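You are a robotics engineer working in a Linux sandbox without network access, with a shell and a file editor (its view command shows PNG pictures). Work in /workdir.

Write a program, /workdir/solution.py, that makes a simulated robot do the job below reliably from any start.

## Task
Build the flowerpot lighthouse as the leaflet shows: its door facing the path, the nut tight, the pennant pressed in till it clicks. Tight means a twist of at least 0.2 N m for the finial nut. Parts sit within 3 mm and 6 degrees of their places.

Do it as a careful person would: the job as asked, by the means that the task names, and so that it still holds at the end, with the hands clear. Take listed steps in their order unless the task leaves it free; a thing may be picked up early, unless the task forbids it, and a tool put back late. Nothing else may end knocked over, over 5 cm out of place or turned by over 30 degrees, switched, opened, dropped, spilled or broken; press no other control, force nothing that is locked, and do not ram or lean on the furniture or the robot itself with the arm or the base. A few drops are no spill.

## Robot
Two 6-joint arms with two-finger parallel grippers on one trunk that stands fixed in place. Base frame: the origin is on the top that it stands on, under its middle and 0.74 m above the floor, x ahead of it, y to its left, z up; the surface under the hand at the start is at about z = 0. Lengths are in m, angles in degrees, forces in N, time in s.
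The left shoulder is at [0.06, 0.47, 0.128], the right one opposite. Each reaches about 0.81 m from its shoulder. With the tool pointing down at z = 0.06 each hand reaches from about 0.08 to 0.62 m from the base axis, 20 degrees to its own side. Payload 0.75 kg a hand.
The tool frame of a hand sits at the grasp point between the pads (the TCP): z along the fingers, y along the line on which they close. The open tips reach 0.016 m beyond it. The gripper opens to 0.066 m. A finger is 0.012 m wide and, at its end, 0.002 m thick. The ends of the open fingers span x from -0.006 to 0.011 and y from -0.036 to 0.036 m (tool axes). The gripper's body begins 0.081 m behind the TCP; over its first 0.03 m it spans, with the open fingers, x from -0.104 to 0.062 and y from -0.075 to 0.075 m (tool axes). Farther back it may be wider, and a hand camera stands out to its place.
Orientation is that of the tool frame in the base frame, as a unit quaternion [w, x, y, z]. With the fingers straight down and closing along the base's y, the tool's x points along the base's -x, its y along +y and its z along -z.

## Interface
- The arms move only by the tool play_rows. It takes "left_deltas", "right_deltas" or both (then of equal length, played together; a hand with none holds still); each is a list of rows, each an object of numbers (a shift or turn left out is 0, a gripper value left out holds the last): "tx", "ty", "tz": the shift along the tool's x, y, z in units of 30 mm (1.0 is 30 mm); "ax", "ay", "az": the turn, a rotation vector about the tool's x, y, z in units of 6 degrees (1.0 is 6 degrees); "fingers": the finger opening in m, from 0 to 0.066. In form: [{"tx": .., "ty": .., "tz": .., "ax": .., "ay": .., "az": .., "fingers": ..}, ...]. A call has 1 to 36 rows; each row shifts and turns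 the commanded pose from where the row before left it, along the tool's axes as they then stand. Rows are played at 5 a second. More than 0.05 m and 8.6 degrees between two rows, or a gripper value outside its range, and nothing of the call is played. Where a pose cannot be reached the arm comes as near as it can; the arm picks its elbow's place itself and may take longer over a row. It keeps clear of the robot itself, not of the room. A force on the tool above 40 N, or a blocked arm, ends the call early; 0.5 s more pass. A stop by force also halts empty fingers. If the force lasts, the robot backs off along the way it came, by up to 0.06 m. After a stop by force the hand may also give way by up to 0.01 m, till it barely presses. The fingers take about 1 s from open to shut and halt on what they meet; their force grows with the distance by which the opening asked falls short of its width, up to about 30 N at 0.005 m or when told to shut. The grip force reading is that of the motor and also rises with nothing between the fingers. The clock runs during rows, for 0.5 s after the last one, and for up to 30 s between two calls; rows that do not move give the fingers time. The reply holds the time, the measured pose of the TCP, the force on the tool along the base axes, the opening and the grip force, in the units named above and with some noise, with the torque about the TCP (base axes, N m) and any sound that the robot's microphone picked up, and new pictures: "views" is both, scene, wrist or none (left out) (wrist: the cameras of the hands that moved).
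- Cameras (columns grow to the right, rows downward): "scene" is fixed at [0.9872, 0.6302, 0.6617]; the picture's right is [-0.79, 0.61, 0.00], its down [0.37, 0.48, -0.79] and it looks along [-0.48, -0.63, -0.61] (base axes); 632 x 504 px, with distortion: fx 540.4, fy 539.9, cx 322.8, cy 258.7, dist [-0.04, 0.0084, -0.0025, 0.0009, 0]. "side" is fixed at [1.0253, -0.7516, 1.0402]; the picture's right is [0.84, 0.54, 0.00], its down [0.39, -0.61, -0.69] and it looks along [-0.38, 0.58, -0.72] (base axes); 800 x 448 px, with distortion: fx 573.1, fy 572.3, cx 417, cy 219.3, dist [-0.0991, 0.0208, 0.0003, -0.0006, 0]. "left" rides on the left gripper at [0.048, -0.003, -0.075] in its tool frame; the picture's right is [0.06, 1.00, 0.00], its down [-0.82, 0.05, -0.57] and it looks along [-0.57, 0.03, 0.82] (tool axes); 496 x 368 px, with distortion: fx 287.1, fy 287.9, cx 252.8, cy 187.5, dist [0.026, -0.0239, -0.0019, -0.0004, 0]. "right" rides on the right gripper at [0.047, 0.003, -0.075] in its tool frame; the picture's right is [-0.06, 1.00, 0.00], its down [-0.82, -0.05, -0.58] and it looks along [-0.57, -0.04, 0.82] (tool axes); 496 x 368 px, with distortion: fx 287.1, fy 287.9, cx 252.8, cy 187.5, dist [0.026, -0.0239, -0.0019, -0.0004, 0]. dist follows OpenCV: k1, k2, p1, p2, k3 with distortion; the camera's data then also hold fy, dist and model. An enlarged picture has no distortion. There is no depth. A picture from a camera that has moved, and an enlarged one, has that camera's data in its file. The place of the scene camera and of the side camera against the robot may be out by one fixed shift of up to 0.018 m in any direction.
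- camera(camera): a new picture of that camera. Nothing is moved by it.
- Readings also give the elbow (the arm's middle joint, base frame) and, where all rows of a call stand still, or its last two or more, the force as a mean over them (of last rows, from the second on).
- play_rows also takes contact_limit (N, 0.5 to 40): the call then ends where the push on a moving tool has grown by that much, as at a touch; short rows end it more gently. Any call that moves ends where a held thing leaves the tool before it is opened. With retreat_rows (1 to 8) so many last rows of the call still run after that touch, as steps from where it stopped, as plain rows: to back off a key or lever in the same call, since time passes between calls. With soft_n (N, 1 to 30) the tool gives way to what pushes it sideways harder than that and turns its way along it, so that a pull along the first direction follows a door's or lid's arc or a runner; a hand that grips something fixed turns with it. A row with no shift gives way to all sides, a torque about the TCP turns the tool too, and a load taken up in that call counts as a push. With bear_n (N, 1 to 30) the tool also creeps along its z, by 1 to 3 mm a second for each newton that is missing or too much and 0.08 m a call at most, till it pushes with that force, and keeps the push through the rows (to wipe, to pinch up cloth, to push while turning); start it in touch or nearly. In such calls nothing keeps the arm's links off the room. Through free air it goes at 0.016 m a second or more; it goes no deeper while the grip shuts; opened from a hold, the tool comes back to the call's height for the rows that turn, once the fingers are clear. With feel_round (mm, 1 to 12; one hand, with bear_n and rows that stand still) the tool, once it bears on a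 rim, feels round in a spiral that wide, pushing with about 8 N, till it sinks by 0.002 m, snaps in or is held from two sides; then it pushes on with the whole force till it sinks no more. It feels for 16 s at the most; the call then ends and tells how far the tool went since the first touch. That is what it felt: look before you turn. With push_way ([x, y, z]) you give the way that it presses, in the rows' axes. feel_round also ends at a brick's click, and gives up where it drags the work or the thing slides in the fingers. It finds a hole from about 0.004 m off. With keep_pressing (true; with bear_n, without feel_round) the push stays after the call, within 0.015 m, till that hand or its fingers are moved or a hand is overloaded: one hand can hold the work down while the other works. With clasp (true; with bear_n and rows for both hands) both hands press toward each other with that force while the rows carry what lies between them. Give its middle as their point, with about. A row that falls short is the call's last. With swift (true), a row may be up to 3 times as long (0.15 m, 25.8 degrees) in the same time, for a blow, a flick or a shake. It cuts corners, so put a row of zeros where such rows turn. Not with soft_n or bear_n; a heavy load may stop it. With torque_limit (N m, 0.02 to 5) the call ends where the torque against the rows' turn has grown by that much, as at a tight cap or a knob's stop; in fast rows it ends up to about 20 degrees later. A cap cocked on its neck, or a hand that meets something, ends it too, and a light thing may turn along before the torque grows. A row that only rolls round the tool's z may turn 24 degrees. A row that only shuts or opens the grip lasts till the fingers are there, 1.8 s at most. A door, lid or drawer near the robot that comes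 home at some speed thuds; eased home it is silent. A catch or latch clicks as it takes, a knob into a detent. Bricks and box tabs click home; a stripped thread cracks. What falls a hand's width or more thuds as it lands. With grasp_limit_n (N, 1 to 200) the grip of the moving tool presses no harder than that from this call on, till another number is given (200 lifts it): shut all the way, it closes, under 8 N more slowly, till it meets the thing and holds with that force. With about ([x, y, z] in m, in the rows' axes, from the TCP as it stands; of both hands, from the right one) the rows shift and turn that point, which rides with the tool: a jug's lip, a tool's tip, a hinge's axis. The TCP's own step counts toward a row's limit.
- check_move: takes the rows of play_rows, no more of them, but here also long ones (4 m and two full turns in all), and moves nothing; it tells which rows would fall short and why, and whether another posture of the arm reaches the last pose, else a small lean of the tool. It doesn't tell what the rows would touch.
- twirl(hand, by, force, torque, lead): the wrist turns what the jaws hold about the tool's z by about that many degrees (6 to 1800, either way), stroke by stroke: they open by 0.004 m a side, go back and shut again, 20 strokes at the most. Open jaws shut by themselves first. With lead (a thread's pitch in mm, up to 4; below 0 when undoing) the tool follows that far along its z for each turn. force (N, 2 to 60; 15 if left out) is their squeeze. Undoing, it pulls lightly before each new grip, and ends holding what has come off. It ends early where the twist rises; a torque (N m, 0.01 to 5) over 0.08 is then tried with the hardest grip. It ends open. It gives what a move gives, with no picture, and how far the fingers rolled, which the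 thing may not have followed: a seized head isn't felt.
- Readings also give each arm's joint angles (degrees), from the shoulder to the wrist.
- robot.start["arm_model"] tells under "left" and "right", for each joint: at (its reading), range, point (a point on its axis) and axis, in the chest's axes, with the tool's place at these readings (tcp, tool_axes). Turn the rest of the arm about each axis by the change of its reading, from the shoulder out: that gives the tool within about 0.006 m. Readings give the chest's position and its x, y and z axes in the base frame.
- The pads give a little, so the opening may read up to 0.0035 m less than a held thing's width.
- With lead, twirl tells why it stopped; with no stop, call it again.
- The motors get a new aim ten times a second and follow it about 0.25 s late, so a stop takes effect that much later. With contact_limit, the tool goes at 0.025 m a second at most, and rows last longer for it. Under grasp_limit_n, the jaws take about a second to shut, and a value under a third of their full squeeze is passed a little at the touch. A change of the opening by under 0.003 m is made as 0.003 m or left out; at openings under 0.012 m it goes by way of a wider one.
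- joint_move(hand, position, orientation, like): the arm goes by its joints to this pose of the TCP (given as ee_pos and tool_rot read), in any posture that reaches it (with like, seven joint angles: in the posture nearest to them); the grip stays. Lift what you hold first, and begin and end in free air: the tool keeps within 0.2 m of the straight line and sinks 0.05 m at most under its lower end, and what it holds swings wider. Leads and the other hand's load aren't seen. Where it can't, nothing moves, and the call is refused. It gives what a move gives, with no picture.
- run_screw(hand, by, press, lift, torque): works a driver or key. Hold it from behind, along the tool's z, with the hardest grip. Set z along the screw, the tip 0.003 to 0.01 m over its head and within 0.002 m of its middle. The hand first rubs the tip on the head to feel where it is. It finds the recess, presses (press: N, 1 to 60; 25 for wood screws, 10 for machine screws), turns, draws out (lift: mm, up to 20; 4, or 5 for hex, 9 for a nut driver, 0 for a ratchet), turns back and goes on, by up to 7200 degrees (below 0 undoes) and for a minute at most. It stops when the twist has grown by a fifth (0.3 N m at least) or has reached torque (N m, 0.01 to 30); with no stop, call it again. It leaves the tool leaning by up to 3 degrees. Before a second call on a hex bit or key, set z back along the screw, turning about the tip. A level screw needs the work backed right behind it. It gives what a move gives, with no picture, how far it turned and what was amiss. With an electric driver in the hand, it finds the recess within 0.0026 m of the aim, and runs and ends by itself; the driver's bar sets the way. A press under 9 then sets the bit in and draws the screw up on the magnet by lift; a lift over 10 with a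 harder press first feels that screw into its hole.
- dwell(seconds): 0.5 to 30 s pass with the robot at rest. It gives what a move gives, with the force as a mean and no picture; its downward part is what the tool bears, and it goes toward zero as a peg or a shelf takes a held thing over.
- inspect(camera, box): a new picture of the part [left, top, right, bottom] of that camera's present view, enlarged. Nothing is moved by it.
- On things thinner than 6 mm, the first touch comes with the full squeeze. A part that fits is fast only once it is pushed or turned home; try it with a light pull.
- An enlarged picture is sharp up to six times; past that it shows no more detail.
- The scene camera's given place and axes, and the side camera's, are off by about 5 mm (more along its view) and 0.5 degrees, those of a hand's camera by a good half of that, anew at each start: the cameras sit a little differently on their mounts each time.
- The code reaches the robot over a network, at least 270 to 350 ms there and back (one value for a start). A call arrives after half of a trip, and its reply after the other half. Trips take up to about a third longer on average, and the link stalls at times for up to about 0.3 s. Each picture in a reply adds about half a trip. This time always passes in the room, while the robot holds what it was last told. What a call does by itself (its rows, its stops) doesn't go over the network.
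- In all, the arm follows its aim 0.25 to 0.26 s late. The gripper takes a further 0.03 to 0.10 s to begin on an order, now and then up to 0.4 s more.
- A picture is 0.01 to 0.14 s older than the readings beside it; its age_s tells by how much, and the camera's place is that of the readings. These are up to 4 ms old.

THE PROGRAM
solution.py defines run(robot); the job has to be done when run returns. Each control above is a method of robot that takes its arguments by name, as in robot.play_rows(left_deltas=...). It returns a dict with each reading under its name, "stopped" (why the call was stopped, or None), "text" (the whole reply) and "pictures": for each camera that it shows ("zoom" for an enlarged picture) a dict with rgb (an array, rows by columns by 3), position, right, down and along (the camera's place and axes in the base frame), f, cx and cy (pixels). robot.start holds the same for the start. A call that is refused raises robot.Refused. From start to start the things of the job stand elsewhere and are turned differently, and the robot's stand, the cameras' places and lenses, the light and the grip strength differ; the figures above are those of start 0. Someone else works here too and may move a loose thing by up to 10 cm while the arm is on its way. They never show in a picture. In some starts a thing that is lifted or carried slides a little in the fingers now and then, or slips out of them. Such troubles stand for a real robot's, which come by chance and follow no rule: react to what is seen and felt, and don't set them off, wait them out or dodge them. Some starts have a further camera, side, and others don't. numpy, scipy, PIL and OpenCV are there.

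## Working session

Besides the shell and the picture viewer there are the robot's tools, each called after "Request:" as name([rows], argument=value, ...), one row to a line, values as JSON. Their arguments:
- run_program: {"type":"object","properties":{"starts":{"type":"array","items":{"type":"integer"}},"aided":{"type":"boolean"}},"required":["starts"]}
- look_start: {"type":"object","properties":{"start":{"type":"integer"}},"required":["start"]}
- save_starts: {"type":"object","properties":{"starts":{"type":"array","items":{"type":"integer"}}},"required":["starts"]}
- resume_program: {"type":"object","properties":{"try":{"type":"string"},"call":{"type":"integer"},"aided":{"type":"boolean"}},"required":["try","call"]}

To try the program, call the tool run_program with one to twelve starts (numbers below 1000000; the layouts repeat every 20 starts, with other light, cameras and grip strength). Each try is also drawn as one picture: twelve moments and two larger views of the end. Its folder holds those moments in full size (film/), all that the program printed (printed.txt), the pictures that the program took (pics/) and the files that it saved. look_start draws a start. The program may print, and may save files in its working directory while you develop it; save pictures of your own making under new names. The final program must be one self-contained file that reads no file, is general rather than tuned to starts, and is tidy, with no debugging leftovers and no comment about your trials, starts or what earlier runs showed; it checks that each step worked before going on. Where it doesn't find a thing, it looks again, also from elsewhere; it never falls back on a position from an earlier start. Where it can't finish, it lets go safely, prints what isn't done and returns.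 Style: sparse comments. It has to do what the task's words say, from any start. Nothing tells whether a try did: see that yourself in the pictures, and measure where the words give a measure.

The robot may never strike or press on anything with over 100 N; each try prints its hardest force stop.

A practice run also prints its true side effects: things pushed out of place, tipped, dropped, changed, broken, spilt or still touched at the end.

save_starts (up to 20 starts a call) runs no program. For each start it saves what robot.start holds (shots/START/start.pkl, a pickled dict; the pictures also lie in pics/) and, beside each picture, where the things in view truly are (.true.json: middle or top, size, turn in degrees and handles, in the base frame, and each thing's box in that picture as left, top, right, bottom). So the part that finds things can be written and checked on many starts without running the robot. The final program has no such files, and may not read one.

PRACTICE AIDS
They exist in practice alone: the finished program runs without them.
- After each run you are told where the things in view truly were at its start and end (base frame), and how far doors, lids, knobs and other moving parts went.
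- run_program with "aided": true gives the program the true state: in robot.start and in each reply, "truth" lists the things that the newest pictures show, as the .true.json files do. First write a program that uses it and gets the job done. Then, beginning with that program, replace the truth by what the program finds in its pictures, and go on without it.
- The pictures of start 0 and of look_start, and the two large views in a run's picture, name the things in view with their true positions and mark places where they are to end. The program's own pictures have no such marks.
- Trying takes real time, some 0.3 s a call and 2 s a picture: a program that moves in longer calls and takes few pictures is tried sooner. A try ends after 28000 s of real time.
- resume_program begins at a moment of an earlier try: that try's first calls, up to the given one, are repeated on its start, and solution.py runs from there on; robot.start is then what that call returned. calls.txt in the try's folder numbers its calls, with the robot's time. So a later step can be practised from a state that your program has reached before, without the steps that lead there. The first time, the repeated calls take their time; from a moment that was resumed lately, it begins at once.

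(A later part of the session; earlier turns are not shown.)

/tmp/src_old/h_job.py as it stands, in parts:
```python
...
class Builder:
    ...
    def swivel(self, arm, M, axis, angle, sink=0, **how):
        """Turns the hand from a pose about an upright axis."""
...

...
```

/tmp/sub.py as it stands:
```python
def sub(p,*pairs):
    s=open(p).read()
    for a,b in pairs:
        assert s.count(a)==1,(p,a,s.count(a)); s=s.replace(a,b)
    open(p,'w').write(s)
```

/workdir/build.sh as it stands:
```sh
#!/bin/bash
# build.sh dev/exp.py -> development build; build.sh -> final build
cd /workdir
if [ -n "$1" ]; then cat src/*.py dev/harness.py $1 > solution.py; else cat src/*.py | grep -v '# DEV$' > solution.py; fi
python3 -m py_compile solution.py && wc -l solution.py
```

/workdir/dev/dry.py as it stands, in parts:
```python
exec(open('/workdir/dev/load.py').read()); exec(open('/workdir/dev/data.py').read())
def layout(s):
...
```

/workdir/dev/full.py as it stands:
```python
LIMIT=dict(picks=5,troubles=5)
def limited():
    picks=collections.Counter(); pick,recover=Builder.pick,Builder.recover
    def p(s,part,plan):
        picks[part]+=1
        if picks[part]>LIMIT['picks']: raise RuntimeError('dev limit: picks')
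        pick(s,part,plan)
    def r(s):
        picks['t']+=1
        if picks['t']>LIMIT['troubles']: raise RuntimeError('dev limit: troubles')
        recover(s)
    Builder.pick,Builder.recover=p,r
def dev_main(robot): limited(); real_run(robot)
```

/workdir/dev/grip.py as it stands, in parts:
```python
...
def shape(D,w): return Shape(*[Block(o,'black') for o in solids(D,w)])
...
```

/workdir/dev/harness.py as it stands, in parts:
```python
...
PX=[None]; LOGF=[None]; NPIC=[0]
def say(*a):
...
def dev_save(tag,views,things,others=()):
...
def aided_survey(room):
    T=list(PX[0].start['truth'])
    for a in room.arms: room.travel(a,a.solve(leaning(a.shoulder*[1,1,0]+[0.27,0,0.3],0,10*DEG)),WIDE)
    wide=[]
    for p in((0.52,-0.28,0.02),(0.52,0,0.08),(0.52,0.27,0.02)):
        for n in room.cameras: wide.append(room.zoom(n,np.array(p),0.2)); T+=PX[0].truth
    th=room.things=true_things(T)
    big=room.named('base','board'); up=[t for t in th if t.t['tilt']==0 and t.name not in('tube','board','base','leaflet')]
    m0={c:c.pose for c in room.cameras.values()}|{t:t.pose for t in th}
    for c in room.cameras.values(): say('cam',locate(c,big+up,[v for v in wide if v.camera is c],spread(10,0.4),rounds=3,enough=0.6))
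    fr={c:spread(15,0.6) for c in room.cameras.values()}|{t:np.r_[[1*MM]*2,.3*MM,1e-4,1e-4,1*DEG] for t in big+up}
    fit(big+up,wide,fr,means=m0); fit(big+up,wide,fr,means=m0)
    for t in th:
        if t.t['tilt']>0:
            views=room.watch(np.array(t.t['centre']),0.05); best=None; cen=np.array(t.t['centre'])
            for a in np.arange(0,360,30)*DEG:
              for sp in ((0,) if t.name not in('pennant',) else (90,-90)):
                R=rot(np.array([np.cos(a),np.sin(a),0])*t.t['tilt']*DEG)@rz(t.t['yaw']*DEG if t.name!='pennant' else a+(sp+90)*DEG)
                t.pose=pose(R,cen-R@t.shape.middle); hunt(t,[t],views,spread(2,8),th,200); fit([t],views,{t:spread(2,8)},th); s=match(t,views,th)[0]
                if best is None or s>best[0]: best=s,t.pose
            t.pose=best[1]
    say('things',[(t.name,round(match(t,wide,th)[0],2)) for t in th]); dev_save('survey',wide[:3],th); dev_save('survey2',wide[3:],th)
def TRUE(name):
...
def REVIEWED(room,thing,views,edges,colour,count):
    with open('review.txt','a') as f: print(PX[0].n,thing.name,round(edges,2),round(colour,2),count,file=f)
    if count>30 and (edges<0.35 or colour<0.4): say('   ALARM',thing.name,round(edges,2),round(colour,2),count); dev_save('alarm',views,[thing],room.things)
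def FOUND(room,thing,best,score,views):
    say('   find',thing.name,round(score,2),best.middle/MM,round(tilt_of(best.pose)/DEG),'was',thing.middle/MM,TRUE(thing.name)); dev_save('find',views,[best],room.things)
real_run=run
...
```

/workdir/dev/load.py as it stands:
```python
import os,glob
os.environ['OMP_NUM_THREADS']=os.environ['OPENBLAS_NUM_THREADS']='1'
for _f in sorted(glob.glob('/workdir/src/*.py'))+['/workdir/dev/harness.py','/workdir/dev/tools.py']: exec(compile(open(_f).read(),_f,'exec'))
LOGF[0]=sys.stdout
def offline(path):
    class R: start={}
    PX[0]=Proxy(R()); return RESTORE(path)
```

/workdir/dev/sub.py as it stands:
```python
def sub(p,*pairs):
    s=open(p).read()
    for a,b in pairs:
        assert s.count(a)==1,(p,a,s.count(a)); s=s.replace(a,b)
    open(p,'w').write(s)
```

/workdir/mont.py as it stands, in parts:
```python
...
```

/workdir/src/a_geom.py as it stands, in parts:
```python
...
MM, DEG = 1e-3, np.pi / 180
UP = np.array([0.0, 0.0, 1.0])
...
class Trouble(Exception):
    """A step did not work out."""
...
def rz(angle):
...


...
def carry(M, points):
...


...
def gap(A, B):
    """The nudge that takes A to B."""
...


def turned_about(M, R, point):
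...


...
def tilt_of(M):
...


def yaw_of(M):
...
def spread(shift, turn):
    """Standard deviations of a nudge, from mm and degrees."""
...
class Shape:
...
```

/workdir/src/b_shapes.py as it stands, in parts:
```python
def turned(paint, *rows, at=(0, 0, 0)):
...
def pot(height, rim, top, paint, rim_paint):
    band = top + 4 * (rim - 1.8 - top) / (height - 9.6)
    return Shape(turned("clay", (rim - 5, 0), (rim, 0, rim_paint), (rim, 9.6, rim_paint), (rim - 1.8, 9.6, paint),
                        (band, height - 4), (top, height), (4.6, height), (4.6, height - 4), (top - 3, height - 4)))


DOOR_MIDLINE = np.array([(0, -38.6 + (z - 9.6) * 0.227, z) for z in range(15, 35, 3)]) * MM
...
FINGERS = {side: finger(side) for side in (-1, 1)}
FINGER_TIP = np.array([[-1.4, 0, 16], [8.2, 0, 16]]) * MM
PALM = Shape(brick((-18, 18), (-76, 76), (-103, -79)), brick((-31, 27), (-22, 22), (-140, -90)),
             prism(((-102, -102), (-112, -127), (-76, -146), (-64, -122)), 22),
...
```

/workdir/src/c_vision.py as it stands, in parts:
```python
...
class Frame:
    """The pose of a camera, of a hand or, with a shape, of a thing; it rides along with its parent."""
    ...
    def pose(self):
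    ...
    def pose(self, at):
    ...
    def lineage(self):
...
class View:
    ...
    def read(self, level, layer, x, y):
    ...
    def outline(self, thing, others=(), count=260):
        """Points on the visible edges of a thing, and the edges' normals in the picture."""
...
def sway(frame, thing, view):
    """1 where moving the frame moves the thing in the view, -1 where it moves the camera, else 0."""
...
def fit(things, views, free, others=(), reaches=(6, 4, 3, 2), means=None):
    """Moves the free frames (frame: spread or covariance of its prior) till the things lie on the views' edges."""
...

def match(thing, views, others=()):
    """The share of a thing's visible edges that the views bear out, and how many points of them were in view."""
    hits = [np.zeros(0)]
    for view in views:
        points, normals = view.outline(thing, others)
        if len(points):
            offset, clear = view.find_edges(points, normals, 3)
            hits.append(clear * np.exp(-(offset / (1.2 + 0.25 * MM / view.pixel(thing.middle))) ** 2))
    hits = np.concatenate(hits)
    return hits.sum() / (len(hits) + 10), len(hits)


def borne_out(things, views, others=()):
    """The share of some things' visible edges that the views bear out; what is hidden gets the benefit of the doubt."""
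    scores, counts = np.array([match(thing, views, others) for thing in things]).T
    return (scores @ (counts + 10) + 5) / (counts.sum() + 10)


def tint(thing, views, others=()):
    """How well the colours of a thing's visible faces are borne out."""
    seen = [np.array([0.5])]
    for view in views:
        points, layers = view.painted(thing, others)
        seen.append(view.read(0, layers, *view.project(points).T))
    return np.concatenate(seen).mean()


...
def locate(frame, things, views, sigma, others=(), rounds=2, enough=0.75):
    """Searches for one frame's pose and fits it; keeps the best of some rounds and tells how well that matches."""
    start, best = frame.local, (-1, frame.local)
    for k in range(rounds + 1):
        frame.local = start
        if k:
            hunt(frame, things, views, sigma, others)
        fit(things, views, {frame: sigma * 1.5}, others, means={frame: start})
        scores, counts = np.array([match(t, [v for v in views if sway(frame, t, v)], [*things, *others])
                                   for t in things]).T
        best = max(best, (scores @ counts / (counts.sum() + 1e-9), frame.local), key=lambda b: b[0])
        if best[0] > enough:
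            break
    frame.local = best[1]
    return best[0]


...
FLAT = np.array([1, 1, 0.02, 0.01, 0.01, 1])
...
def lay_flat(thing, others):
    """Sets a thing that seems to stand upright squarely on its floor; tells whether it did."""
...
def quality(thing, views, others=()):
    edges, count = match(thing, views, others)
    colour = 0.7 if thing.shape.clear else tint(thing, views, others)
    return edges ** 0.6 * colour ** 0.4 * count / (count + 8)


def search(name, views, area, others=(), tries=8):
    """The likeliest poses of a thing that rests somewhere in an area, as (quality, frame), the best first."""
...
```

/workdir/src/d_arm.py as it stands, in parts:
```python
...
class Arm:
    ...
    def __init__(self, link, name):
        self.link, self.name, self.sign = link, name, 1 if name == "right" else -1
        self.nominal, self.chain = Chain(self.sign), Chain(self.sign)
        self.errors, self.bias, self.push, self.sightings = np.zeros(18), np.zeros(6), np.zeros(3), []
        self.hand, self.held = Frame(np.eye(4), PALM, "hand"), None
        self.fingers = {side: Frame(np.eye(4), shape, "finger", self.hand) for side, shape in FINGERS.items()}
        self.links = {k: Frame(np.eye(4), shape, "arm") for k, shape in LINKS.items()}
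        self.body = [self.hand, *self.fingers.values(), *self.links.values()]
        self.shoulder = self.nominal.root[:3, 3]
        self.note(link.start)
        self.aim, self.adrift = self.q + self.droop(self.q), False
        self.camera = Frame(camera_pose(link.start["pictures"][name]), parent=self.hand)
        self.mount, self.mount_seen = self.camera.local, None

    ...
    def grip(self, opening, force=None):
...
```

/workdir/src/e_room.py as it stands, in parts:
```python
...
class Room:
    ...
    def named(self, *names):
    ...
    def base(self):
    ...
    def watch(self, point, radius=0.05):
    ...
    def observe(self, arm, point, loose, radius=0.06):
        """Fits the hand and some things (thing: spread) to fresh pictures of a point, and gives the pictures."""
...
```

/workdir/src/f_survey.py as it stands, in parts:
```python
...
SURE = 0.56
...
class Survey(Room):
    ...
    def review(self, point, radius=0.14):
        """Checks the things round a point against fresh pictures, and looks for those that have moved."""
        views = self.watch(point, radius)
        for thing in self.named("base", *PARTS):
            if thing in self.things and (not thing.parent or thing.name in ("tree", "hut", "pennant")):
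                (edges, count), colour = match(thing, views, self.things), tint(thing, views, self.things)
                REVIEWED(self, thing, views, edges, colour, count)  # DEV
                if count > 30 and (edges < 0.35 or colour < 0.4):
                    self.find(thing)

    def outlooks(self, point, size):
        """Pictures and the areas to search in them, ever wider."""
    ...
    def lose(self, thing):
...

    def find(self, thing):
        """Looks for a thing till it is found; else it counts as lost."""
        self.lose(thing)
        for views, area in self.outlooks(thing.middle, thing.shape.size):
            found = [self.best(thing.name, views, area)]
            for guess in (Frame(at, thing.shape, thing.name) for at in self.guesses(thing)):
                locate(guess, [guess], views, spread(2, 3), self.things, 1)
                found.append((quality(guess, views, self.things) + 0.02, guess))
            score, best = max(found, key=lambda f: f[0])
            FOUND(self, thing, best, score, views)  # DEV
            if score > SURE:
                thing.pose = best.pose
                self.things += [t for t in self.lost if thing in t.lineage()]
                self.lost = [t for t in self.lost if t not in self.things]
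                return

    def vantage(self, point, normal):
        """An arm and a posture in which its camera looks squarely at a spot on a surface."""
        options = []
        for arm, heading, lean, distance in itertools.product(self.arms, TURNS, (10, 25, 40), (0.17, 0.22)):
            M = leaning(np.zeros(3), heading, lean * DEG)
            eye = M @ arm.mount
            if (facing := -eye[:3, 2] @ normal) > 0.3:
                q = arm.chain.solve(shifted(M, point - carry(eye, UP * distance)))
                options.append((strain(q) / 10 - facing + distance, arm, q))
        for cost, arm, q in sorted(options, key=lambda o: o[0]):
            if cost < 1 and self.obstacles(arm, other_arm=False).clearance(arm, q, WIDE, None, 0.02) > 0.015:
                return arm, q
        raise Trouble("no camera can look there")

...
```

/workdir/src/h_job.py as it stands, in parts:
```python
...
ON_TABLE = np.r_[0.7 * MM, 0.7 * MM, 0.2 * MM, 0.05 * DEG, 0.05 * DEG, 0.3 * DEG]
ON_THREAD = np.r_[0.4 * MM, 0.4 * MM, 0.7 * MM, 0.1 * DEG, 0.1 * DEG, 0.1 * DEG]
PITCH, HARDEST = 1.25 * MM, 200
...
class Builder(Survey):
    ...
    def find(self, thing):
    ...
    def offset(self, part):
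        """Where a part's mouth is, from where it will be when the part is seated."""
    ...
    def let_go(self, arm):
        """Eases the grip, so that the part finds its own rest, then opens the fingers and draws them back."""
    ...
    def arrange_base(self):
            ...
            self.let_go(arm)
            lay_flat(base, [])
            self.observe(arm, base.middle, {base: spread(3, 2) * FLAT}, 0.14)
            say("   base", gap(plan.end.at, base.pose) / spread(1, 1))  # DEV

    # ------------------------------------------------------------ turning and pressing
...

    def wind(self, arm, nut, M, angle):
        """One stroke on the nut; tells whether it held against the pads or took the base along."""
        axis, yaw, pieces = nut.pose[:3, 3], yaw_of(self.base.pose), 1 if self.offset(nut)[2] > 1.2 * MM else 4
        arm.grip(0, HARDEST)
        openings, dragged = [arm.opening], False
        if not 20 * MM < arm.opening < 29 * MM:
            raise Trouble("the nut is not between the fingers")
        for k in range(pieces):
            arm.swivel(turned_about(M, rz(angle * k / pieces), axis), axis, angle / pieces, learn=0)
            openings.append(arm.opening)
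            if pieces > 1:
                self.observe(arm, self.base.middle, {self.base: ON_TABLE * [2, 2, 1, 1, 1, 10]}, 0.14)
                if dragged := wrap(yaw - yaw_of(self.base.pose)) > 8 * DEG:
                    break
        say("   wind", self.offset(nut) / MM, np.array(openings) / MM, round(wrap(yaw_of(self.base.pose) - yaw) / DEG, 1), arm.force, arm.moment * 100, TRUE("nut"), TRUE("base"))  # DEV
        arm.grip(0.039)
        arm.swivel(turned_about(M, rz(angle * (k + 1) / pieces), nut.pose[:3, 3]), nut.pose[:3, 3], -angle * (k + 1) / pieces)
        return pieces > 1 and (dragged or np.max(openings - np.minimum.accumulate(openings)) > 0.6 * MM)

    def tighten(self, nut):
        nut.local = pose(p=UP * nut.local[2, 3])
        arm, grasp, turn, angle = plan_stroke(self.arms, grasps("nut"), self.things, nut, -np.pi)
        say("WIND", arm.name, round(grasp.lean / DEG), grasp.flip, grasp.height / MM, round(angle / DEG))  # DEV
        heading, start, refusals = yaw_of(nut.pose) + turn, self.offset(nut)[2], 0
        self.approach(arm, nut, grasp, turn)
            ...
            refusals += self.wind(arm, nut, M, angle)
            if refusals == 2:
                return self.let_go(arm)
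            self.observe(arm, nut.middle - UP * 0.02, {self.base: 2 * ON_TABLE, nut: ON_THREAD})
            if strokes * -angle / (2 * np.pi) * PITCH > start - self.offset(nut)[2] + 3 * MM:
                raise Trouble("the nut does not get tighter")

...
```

```bash
cd /workdir; cp -r src /tmp/src_036; cat > /tmp/p.py <<'EOF'
exec(open('dev/sub.py').read())
sub('src/b_shapes.py',
('''    band = top + 4 * (rim - 1.8 - top) / (height - 9.6)
    return Shape(turned("clay", (rim - 5, 0), (rim, 0, rim_paint), (rim, 9.6, rim_paint), (rim - 1.8, 9.6, paint),
                        (band, height - 4), (top, height), (4.6, height), (4.6, height - 4), (top - 3, height - 4)))
''','''    band = top + 4 * (rim - 1.8 - top) / (height - 9.6)
    ledge = (rim - 2.35, 12) if paint == rim_paint else (rim - 1.8, 9.6)  # in one colour its inner edge is not seen
    return Shape(turned("clay", (rim - 5, 0), (rim, 0, rim_paint), (rim, 9.6, rim_paint), (*ledge, paint),
                        (band, height - 4), (top, height), (4.6, height), (4.6, height - 4), (top - 3, height - 4)))
'''),
('FINGER_TIP = np.array([[-1.4, 0, 16], [8.2, 0, 16]]) * MM\n',''))
sub('src/c_vision.py',
('''def match(thing, views, others=()):
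    """The share of a thing's visible edges that the views bear out, and how many points of them were in view."""
    hits = [np.zeros(0)]
    for view in views:
        points, normals = view.outline(thing, others)
''','''def match(things, views, others=()):
    """The share of some things' visible edges that the views bear out, and how many points of them were in view."""
    hits = [np.zeros(0)]
    for thing, view in itertools.product(things, views):
        points, normals = view.outline(thing, others)
'''),
('''def borne_out(things, views, others=()):
    """The share of some things' visible edges that the views bear out; what is hidden gets the benefit of the doubt."""
    scores, counts = np.array([match(thing, views, others) for thing in things]).T
    return (scores @ (counts + 10) + 5) / (counts.sum() + 10)
''','''def borne_out(things, views, others=()):
    """Like the match, but what is hidden gets the benefit of the doubt."""
    share, count = match(things, views, others)
    return share + 5 / (count + 10)
'''),
('''    seen = [np.array([0.5])]
    for view in views:
''','''    if thing.shape.clear:
        return 0.7
    seen = [np.array([0.5])]
    for view in views:
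'''),
('match(t, [v for v in views if sway(frame, t, v)], [*things, *others])','match([t], [v for v in views if sway(frame, t, v)], [*things, *others])'),
('''    edges, count = match(thing, views, others)
    colour = 0.7 if thing.shape.clear else tint(thing, views, others)
    return edges ** 0.6 * colour ** 0.4 * count / (count + 8)
''','''    edges, count = match([thing] + [t for t in others if t.parent is thing], views, others)
    return edges ** 0.6 * tint(thing, views, others) ** 0.4 * count / (count + 8)
'''))
sub('src/f_survey.py',
('''                (edges, count), colour = match(thing, views, self.things), tint(thing, views, self.things)
''','''                edges, count = match(self.family(thing), views, self.things)
                colour = tint(thing, views, self.things)
'''),
('(edges < 0.35 or colour < 0.4)','(edges < 0.4 or colour < 0.33)'),
('''        """Looks for a thing till it is found; else it counts as lost."""
        self.lose(thing)
        for views, area in self.outlooks(thing.middle, thing.shape.size):
            found = [self.best(thing.name, views, area)]
            for guess in (Frame(at, thing.shape, thing.name) for at in self.guesses(thing)):
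                locate(guess, [guess], views, spread(2, 3), self.things, 1)
                found.append((quality(guess, views, self.things) + 0.02, guess))
            score, best = max(found, key=lambda f: f[0])
            FOUND(self, thing, best, score, views)  # DEV
            if score > SURE:
                thing.pose = best.pose
                self.things += [t for t in self.lost if thing in t.lineage()]
                self.lost = [t for t in self.lost if t not in self.things]
                return
''','''        """Looks for a thing, with all that rides on it, till it is found; else it counts as lost."""
        self.lose(thing)
        family, guesses = [t for t in self.lost if thing in t.lineage()], self.guesses(thing)
        for views, area in self.outlooks(thing.middle, thing.shape.size):
            poses, found = [t.pose for _, t in search(thing.name, views, area, self.things)[:3]], []
            poses += [at @ pose(rz(np.pi)) for at in poses if thing is self.base]
            for k, thing.pose in enumerate(guesses + poses):
                locate(thing, family, views, spread(1.2, 2), self.things, 1)
                found.append((quality(thing, views, self.things + family) + 0.04 * (k < len(guesses)), thing.pose))
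            score, thing.pose = max(found, key=lambda f: f[0])
            FOUND(self, thing, guesses[0], score, views)  # DEV
            if score > SURE:
                self.things, self.lost = self.things + family, [t for t in self.lost if t not in family]
                return
            thing.pose = guesses[0]
'''))
sub('dev/harness.py',
('''def FOUND(room,thing,best,score,views):
    say('   find',thing.name,round(score,2),best.middle/MM,round(tilt_of(best.pose)/DEG),'was',thing.middle/MM,TRUE(thing.name)); dev_save('find',views,[best],room.things)''',
'''def FOUND(room,thing,was,score,views):
    say('   find',thing.name,round(score,2),thing.middle/MM,round(tilt_of(thing.pose)/DEG),'was',carry(was,thing.shape.middle)/MM,TRUE(thing.name)); dev_save('find',views,[t for t in room.lost if thing in t.lineage()],room.things)'''),
('(edges<0.35 or colour<0.4)','(edges<0.4 or colour<0.33)'),
('s=match(t,views,th)[0]','s=match([t],views,th)[0]'),('match(t,wide,th)','match([t],wide,th)'))
s=open('src/h_job.py').read()
a=s.index('    def wind('); b=s.index('    def tighten(')
s=s[:a]+'''    def wind(self, arm, nut, M, angle):
        """One stroke on the nut; tells whether it forced the pads apart or took the base along."""
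        axis, stood = nut.pose[:3, 3], self.base.pose
        stops = angle * (np.arange(1, 6) / 5 if self.offset(nut)[2] < 1.2 * MM else np.ones(1))
        arm.grip(0, HARDEST)
        reached, narrowest, tight = 0, arm.opening, False
        openings = [arm.opening]  # DEV
        if not 20 * MM < arm.opening < 29 * MM:
            raise Trouble("the nut is not between the fingers")
        for stop in stops:
            arm.swivel(turned_about(M, rz(reached), axis), axis, stop - reached, learn=0)
            reached, narrowest = stop, min(narrowest, arm.opening)
            openings.append(arm.opening)  # DEV
            if len(stops) > 1:
                self.observe(arm, self.base.middle, {self.base: ON_TABLE * [2, 2, 1, 1, 1, 10]}, 0.14)
                tight = arm.opening > narrowest + 0.6 * MM or gap(stood, self.base.pose)[5] < -5 * DEG
                if tight or arm.opening < 22 * MM:
                    break
        say("   wind", self.offset(nut) / MM, np.array(openings) / MM, gap(stood, self.base.pose) / spread(1, 1), tight, arm.force, arm.moment * 100, TRUE("nut"), TRUE("base"))  # DEV
        arm.grip(0.039)
        arm.swivel(turned_about(M, rz(reached), nut.pose[:3, 3]), nut.pose[:3, 3], -reached)
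        return tight

'''+s[b:]
open('src/h_job.py','w').write(s)
sub('src/h_job.py',
('''            if refusals == 2:
                return self.let_go(arm)
            self.observe(arm, nut.middle - UP * 0.02, {self.base: 2 * ON_TABLE, nut: ON_THREAD})
''','''            if refusals == 2:
                self.let_go(arm)
                return self.sight_base(arm)
            self.observe(arm, nut.middle - UP * 0.02, {self.base: 2 * ON_TABLE, nut: ON_THREAD})
'''),
('''            lay_flat(base, [])
            self.observe(arm, base.middle, {base: spread(3, 2) * FLAT}, 0.14)
            say("   base", gap(plan.end.at, base.pose) / spread(1, 1))  # DEV
''','''            self.sight_base(arm)
            say("   base", gap(plan.end.at, base.pose) / spread(1, 1))  # DEV

    def sight_base(self, arm):
        lay_flat(self.base, [])
        self.observe(arm, self.base.middle, {self.base: spread(3, 2) * FLAT}, 0.14)
'''))
EOF
python3 /tmp/p.py; grep -n "FINGER_TIP" -r src dev | head; cat dev/mock.py | head -50
```

```text
__name__='x'; exec(open('/workdir/dev/dry.py').read())
os.makedirs('/tmp/mock',exist_ok=True); os.chdir('/tmp/mock')
class Mock:
    class Refused(Exception): pass
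    def __init__(s,start): s.start=start; s.rep=dict(start,text=""); s.B=None; s.cmd={}; s.m={}; s.t=0
    def out(s,arm,q):
        s.cmd[arm.name]=q; m=s.m.get(arm.name,q)+SAG*arm.nominal.weight(q)-arm.push@arm.nominal.jacobian(q)[:3]/STIFFNESS
        s.rep.update({arm.name+'_joint angles':np.insert(m/DEG,2,0),arm.name+'_ee_pos':arm.nominal.tool(m)[:3,3],arm.name+'_ft_force':-arm.push,'stopped':None,'clock':s.t,'heard':'snap' if arm.push[2]<-14 else ''}); return dict(s.rep)
    def play_rows(s,**k):
        arm=s.B.arms['right_deltas' in k]; q=s.cmd.get(arm.name,arm.aim); M=arm.nominal.tool(q); rows=k[arm.name+'_deltas']; s.t+=0.9+0.2*len(rows)
        for r in rows:
            d=np.array([r[x] for x in('tx','ty','tz','ax','ay','az')])
            if norm(d[:3])>0.05/0.03 or norm(d[3:])>8.6/6: raise s.Refused(str(d))
            M=M@pose(rot(d[3:]*6*DEG),d[:3]*0.03); q=arm.nominal.refine(M,q,4); s.m[arm.name]=np.clip(s.m.get(arm.name,q),q-SLACK,q+SLACK)
            if 'fingers' in r:
                f=r['fingers']; tip=carry(arm.hand.pose,np.array([[0.0034,0,0.012]]))
                if f==0 and (near:=[t for t in s.B.named('base',*PARTS) if t.distance(tip)[0]<0.006 or t is s.B.todo[0][1] and norm(t.middle-tip)<0.035]):
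                    g=s.B.plan.grasp; f=0.0232 if g.name=='nut' else g.span(s.B.plan.turn)
                s.rep[arm.name+'_opening']=f
        nut=s.B.named('nut')[0]
        if nut.parent is s.B.base and 0.02<s.rep[arm.name+'_opening']<0.027 and len(rows)>5 and 'nut'==s.B.todo[0][1].name:
            if s.B.offset(nut)[2]>0: nut.local=shifted(nut.local,-UP*0.0003)
            else: s.rep[arm.name+'_opening']+=0.0007
        return s.out(arm,q)
    def joint_move(s,hand,position,orientation,like):
        arm=s.B.arms[hand=='right']; return s.out(arm,arm.nominal.refine(pose(Rotation.from_quat(np.roll(orientation,-1)).as_matrix(),position),np.delete(like,2)*DEG,6))
def mock_observe(self,arm,point,loose,radius=0):
    p=arm.held
    if p and p.name in('nut','pennant') and norm(self.offset(p)[:2])<0.003 and self.offset(p)[2]<0.0067: p.pose=shifted(p.pose,UP*(0.0067-self.offset(p)[2]))
    return [type('V',(),{'frozen':lambda s:s})()]
Builder.observe=mock_observe; Builder.review=lambda *a:None; Builder.watch=lambda *a:[]
calls=[0]
def find_door(pot,views,others): calls[0]+=1; return calls[0]!=3
JOINTS=CHECK=lambda *a:None
for s in map(int,sys.argv[1:]):
    M=Mock(pickle.load(open(f'/workdir/shots/{s}/start.pkl','rb'))); PX[0]=Proxy(M); B=M.B=Builder(PX[0]); calls[0]=0
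    def survey(): 
        B.things=layout(s).things
        for a in B.arms: B.park(a)
    B.survey=survey; LOGF[0]=open(f'log{s}.txt','w'); t0=time.process_time()
    try: B.build()
    except Exception: print(traceback.format_exc()[-700:])
    print(s,'left',[p.name for _,p in B.todo],'clock',round(M.t),'calls',PX[0].n,'cpu',round(time.process_time()-t0),flush=True)
```

```bash
cd /workdir; cat > /tmp/p.py <<'EOF'
exec(open('dev/sub.py').read())
sub('src/f_survey.py',
('''            for k, thing.pose in enumerate(guesses + poses):
                locate(''','''            for k, at in enumerate(guesses + poses):
                thing.pose = at
                locate('''))
EOF
python3 /tmp/p.py; (time python3 dev/mock.py 1) 2>&1 | tail -12; cat dev/tools.py | head -30; ls runs/036_start5/ck*; ls runs/036_start5/pics | tail -5;  ls runs/036_start5/pics | wc -l
```

```text
  File "/workdir/src/h_job.py", line 35, in finish
    self.persist(self.mount, *self.todo[0])
    ~~~~~~~~~~~~^^^^^^^^^^^^^^^^^^^^^^^^^^^
  File "/workdir/src/h_job.py", line 47, in persist
    raise Trouble("giving up")
x.Trouble: giving up

1 left ['pennant'] clock 853 calls 285 cpu 121

real	2m2.453s
user	2m1.135s
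sys	0m0.242s
import pickle,sys,glob,time,json,os
sys.path.insert(0,'/workdir')
from mont import mont
np.set_printoptions(precision=2,suppress=True,linewidth=200)
NAMES={'lighthouse base':'base','large tower pot':'large','medium tower pot':'medium','small tower pot':'small','wooden spacer':'spacer','gallery saucer':'saucer','lamp bead':'bead','lantern tube':'tube','lantern roof':'roof','toy hut':'hut','toy tree':'tree','finial nut':'nut','blue pennant':'pennant','ware board':'board'}
def overlay(view,things,others=(),zoom=1,crop=None,col=(0,255,0)):
    im=view.rgb[:,:,::-1].copy(); o=np.zeros(2)
    if crop is not None:
        c=view.project(things[0].middle); r=int(crop*things[0].shape.size/view.pixel(things[0].middle)); zoom=zoom/(2*r); o=np.round(c-r)
        im=cv2.warpAffine(im,np.array([[zoom,0,-o[0]*zoom],[0,zoom,-o[1]*zoom]]),(int(round(2*r*zoom)),)*2,flags=cv2.INTER_CUBIC)
    elif zoom!=1: im=cv2.warpAffine(im,np.array([[zoom,0,0],[0,zoom,0.]]),tuple(int(x*zoom) for x in view.size),flags=cv2.INTER_CUBIC)
    g=np.clip(110/im.mean(),1,2.2); im=(255*(im/255.)**(1/g**0.8)).astype(np.uint8)
    for t in things:
        p,n=view.outline(t,[*things,*others])
        for u in (view.project(p)-o)*zoom: cv2.circle(im,tuple(int(x*16) for x in u),12,col,-1,cv2.LINE_AA,4)
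    return im
def truth(s):
    out=[]
    for f in sorted(glob.glob(f'/workdir/shots/{s}/pics/*.true.json')):
        for t in json.load(open(f))['things']:
            if not any(o['centre']==t['centre'] for o in out): out.append(t)
    return out
runs/036_start5/ck_0059_surveyed.pkl
runs/036_start5/ck_0119_tree.pkl
runs/036_start5/ck_0172_hut.pkl
runs/036_start5/ck_0215_large.pkl
runs/036_start5/ck_0251_spacer.pkl
runs/036_start5/ck_0290_medium.pkl
runs/036_start5/ck_0327_spacer.pkl
runs/036_start5/ck_0368_small.pkl
runs/036_start5/ck_0551_saucer.pkl
runs/036_start5/ck_0587_bead.pkl
runs/036_start5/ck_0624_tube.pkl
runs/036_start5/ck_0660_roof.pkl
runs/036_start5/ck_0968_nut.pkl
995_zoom.png
996_zoom.json
996_zoom.png
997_left.json
997_left.png
1424
```

```bash
cd /workdir; cat runs/036_start5/pics/996_zoom.json; sed -n '966,975p' runs/036_start5/calls.txt | cut -c1-200; ls runs/036_start5/pics | sort -n | awk -F_ '$1>=966 && $1<=975' | tr '\n' ' '
```

```text
{"position": [0.9578, -0.7538, 0.8995], "right": [0.9029, 0.4297, 0.0], "down": [0.3074, -0.6459, -0.6988], "along": [-0.3003, 0.631, -0.7153], "f": 1888.2, "cx": 602.7, "cy": 389.0, "age_s": 0.134}966 1982.5 s play_rows
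967 1984.4 s play_rows
968 1987.3 s play_rows
969 1987.8 s inspect
970 1988.4 s inspect
971 1989.0 s inspect
972 1989.5 s inspect
973 1990.7 s inspect
974 1991.3 s inspect
975 2000.0 s play_rows
966_zoom.json 966_zoom.png 967_zoom.json 967_zoom.png 968_left.json 968_left.png 970_zoom.json 970_zoom.png 971_zoom.json 971_zoom.png 972_left.json 972_left.png 975_zoom.json 975_zoom.png 
```

```bash
cd /workdir; cat > dev/replay.py <<'EOF'
exec(open('/workdir/dev/load.py').read())
from PIL import Image
def replay(run,ck):
    """Restores a checkpoint and serves the run's later pictures in order."""
    B=offline(glob.glob(f'/workdir/runs/{run}/ck_{ck:04d}*')[0]); calls=[l.split()[-1] for l in open(f'/workdir/runs/{run}/calls.txt') if l[0].isdigit()]
    pics=sorted([f for f in glob.glob(f'/workdir/runs/{run}/pics/*.png') if not os.path.basename(f).startswith('000')],key=lambda f:int(os.path.basename(f).split('_')[0]))
    n=sum(c in('inspect','camera') for c in calls[:ck]); it=iter(pics[n:])
    def pic(**k):
        f=next(it); d=json.load(open(f[:-3]+'json')); d['rgb']=np.array(Image.open(f).convert('RGB')); return {'pictures':{f.split('_')[-1][:-4]:d},'text':''}
    PX[0].r.inspect=PX[0].r.camera=pic; PX[0].r.Refused=RuntimeError
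    os.makedirs('/tmp/rep',exist_ok=True); os.chdir('/tmp/rep'); return B
EOF
cat > /tmp/t.py <<'EOF'
__name__='x'
exec(open('/workdir/dev/replay.py').read())
for run,ck in(('036_start5',968),('036_start11',927)):
    B=replay(run,ck); t=time.process_time(); B.review(B.base.middle); print(B.lost,time.process_time()-t, yaw_of(B.base.pose)/DEG)
B=replay('036_start11',174); B.review(B.base.middle); B.watch(B.base.middle); B.find(B.named('hut')[0]); print([t.name for t in B.done])
EOF
python3 /tmp/t.py
```

```text
[970 0s]    ALARM base 0.28 0.86 2421
[972 0s]    find base 0.78 [450.48  12.14 116.14] 0 was [449.6   17.17 118.65] []
[] 9.895789256 -170.83986346705976
[929 0s]    ALARM base 0.23 0.82 2548
[931 0s]    find base 0.8 [ 404.76 -122.93  115.86] 0 was [ 401.6  -117.29  117.83] []
[] 9.713600922000001 56.21831485170296
[180 0s]    find hut 0.8 [424.2  -37.48  45.35] 0 was [422.5  -35.18  43.09] []
['tree']
```

```bash
cd /workdir; python3 mont.py 1 1.4 runs/036_start11/dbg/0174* runs/036_start11/dbg/0178* /tmp/rep/dbg/0180_find.jpg
```

```text
(no output)
```

View /tmp/m.png

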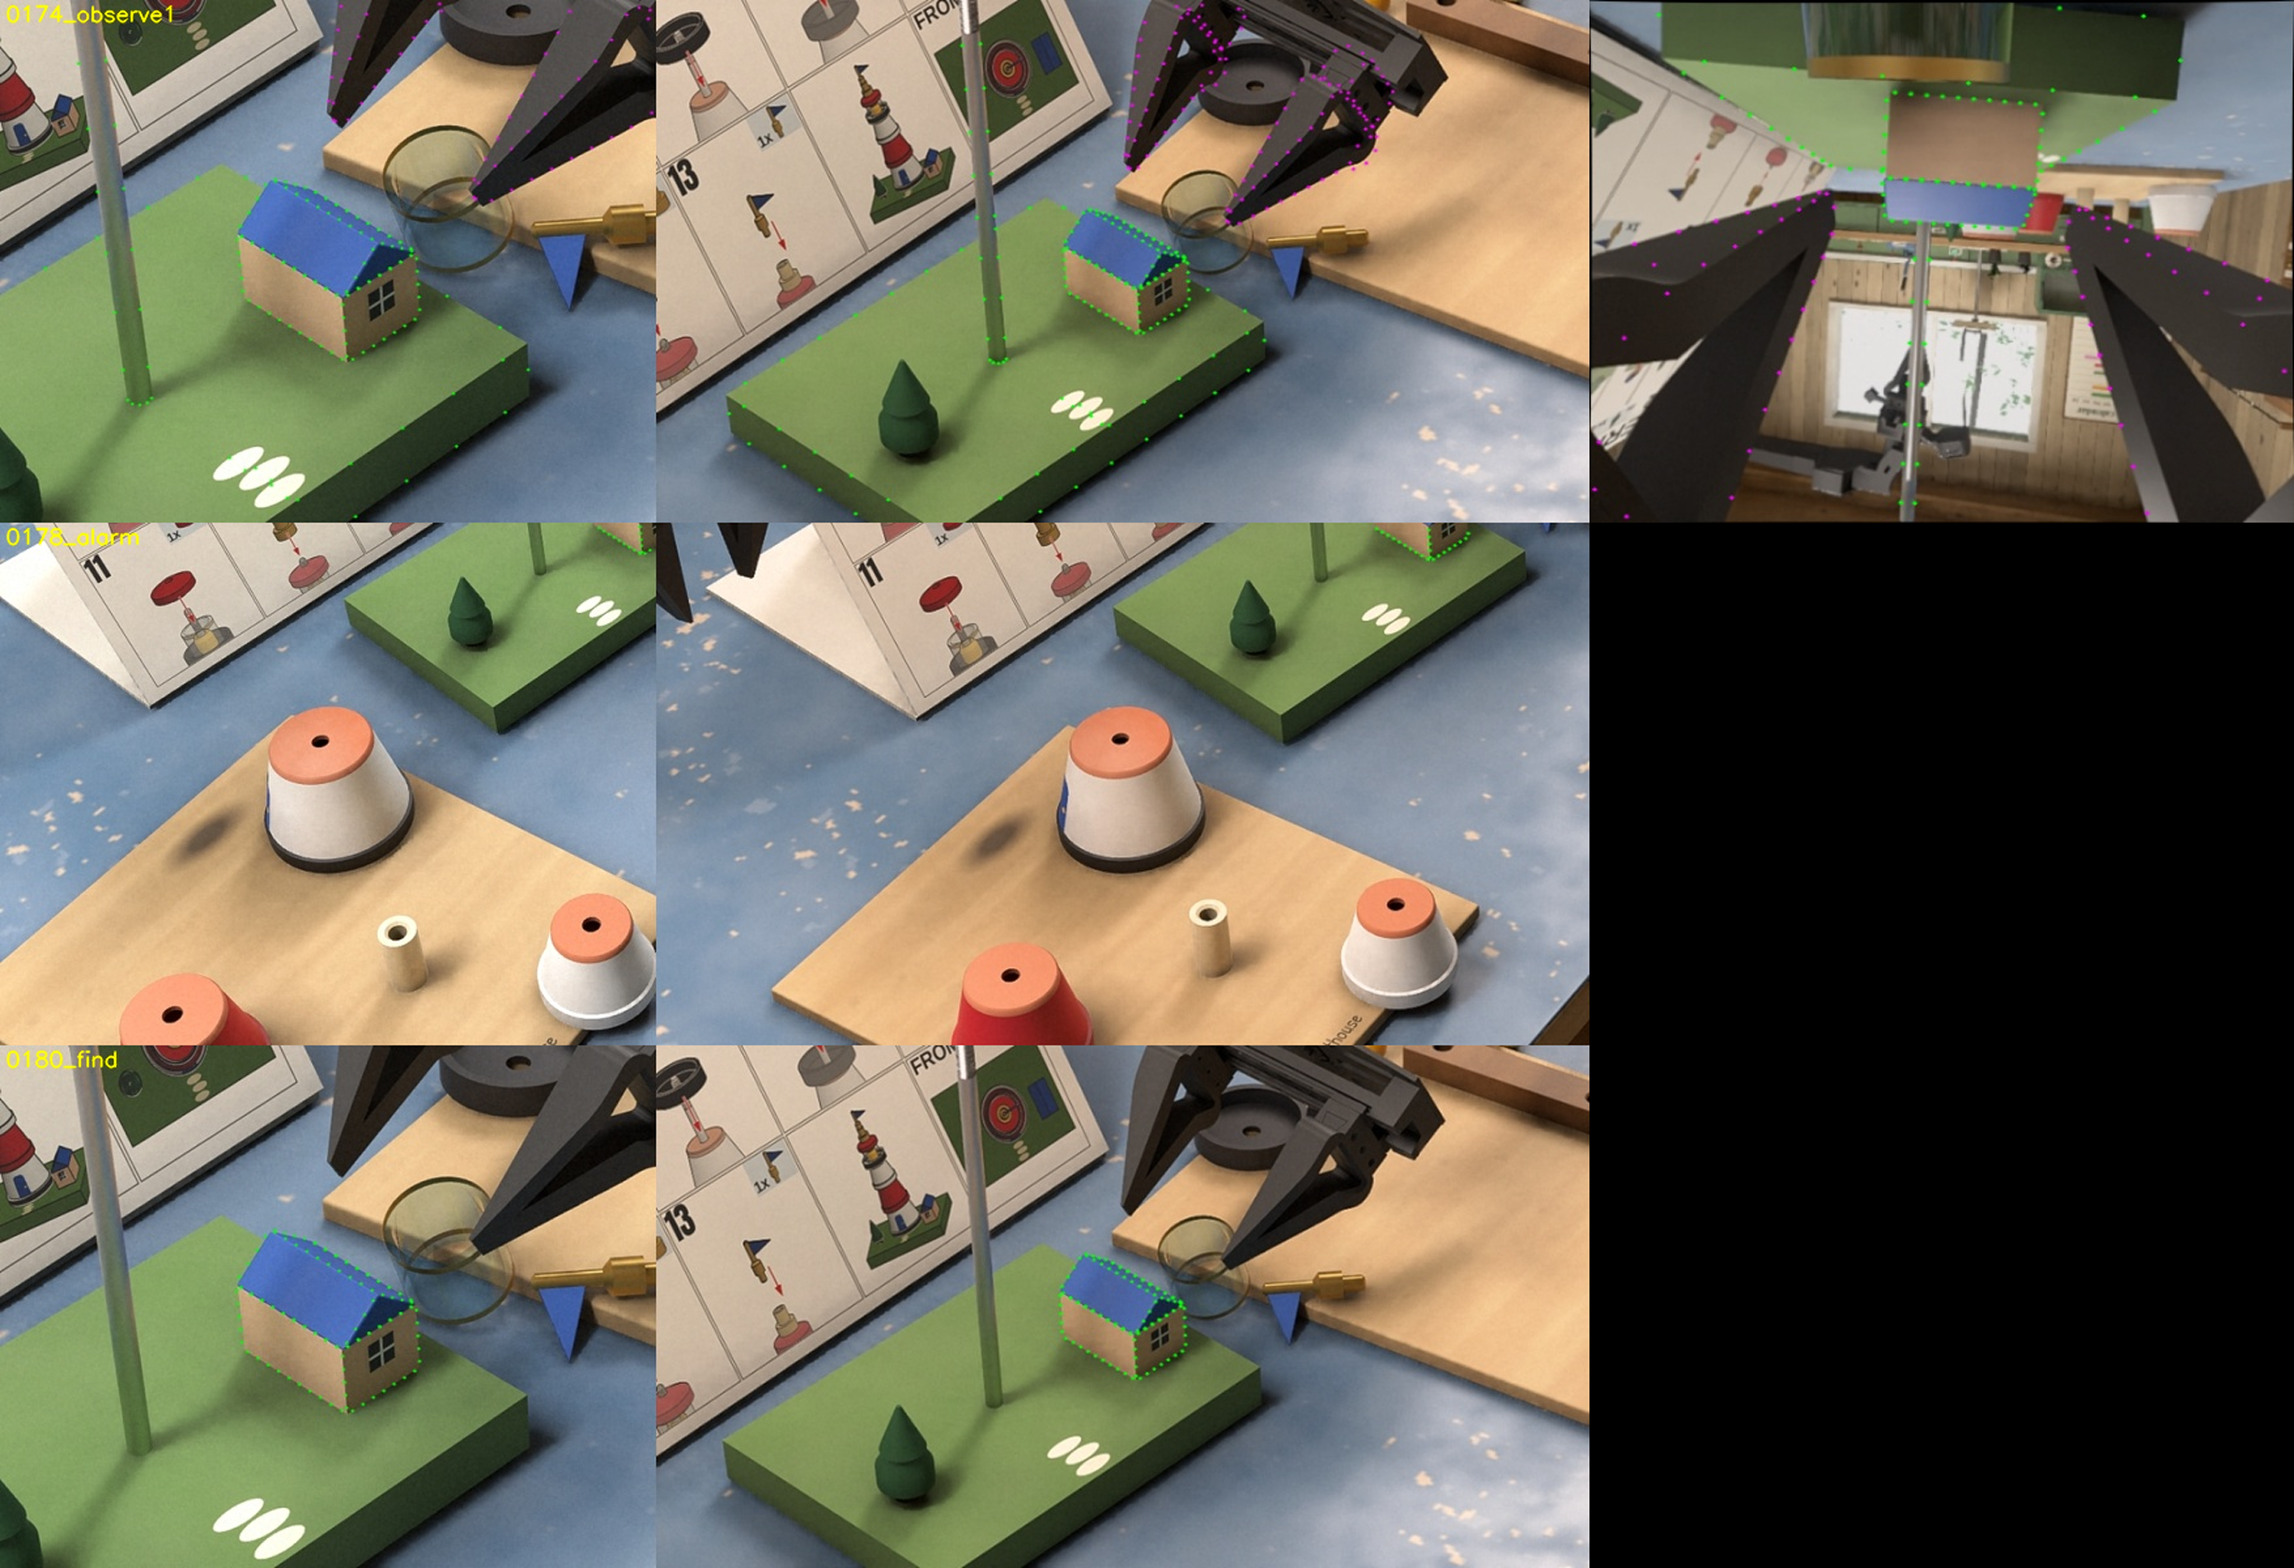

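```bash
cd /workdir; cat > /tmp/p.py <<'EOF'
exec(open('dev/sub.py').read())
s=open('src/f_survey.py').read()
a=s.index('    def find('); b=s.index('    def vantage(')
s=s[:a]+'''    def find(self, thing):
        """Looks for a thing, with all that rides on it, till it is found; else it counts as lost."""
        self.lose(thing)
        family, guesses = [t for t in self.lost if thing in t.lineage()], self.guesses(thing)
        for views, area in self.outlooks(thing.middle, thing.shape.size):
            poses, found = [t.pose for _, t in search(thing.name, views, area, self.things)[:3]], []
            poses += [at @ pose(rz(np.pi)) for at in poses if thing is self.base]
            for at, favour in [(at, 0.06) for at in guesses] + [(at, 0) for at in guesses + poses]:
                thing.pose = at
                if not favour:
                    locate(thing, family, views, spread(1.5, 2.5), self.things, 1)
                    if lay_flat(thing, self.things):
                        fit(family, views, {thing: spread(5, 3) * FLAT}, self.things)
                found.append((quality(thing, views, self.things + family) + favour, thing.pose))
            score, thing.pose = max(found, key=lambda f: f[0])
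            FOUND(self, thing, guesses[0], score, views)  # DEV
            if score > SURE:
                self.things, self.lost = self.things + family, [t for t in self.lost if t not in family]
                return
            thing.pose = guesses[0]

'''+s[b:]
open('src/f_survey.py','w').write(s)
EOF
python3 /tmp/p.py; python3 /tmp/t.py
```

```text
[970 0s]    ALARM base 0.28 0.86 2421
[972 0s]    find base 0.73 [450.18  12.02 115.54] 0 was [449.6   17.17 118.65] []
[] 12.420104063 -170.8521452744941
[929 0s]    ALARM base 0.23 0.82 2548
[931 0s]    find base 0.74 [ 403.97 -122.25  114.99] 0 was [ 401.6  -117.29  117.83] []
[] 12.110625915999998 55.9401968953912
[180 0s]    find hut 0.82 [422.5  -35.18  43.09] 0 was [422.5  -35.18  43.09] []
['tree', 'hut']
```

```bash
cd /workdir; ./build.sh dev/full.py; free -m | head -2; du -sh runs; df -h /workdir | tail -1
```

```text
2369 solution.py
               total        used        free      shared  buff/cache   available
Mem:            3984         393        3316          13         521        3590
7.5G	runs
/dev/vda        252G  9.5G   72G  12% /
```

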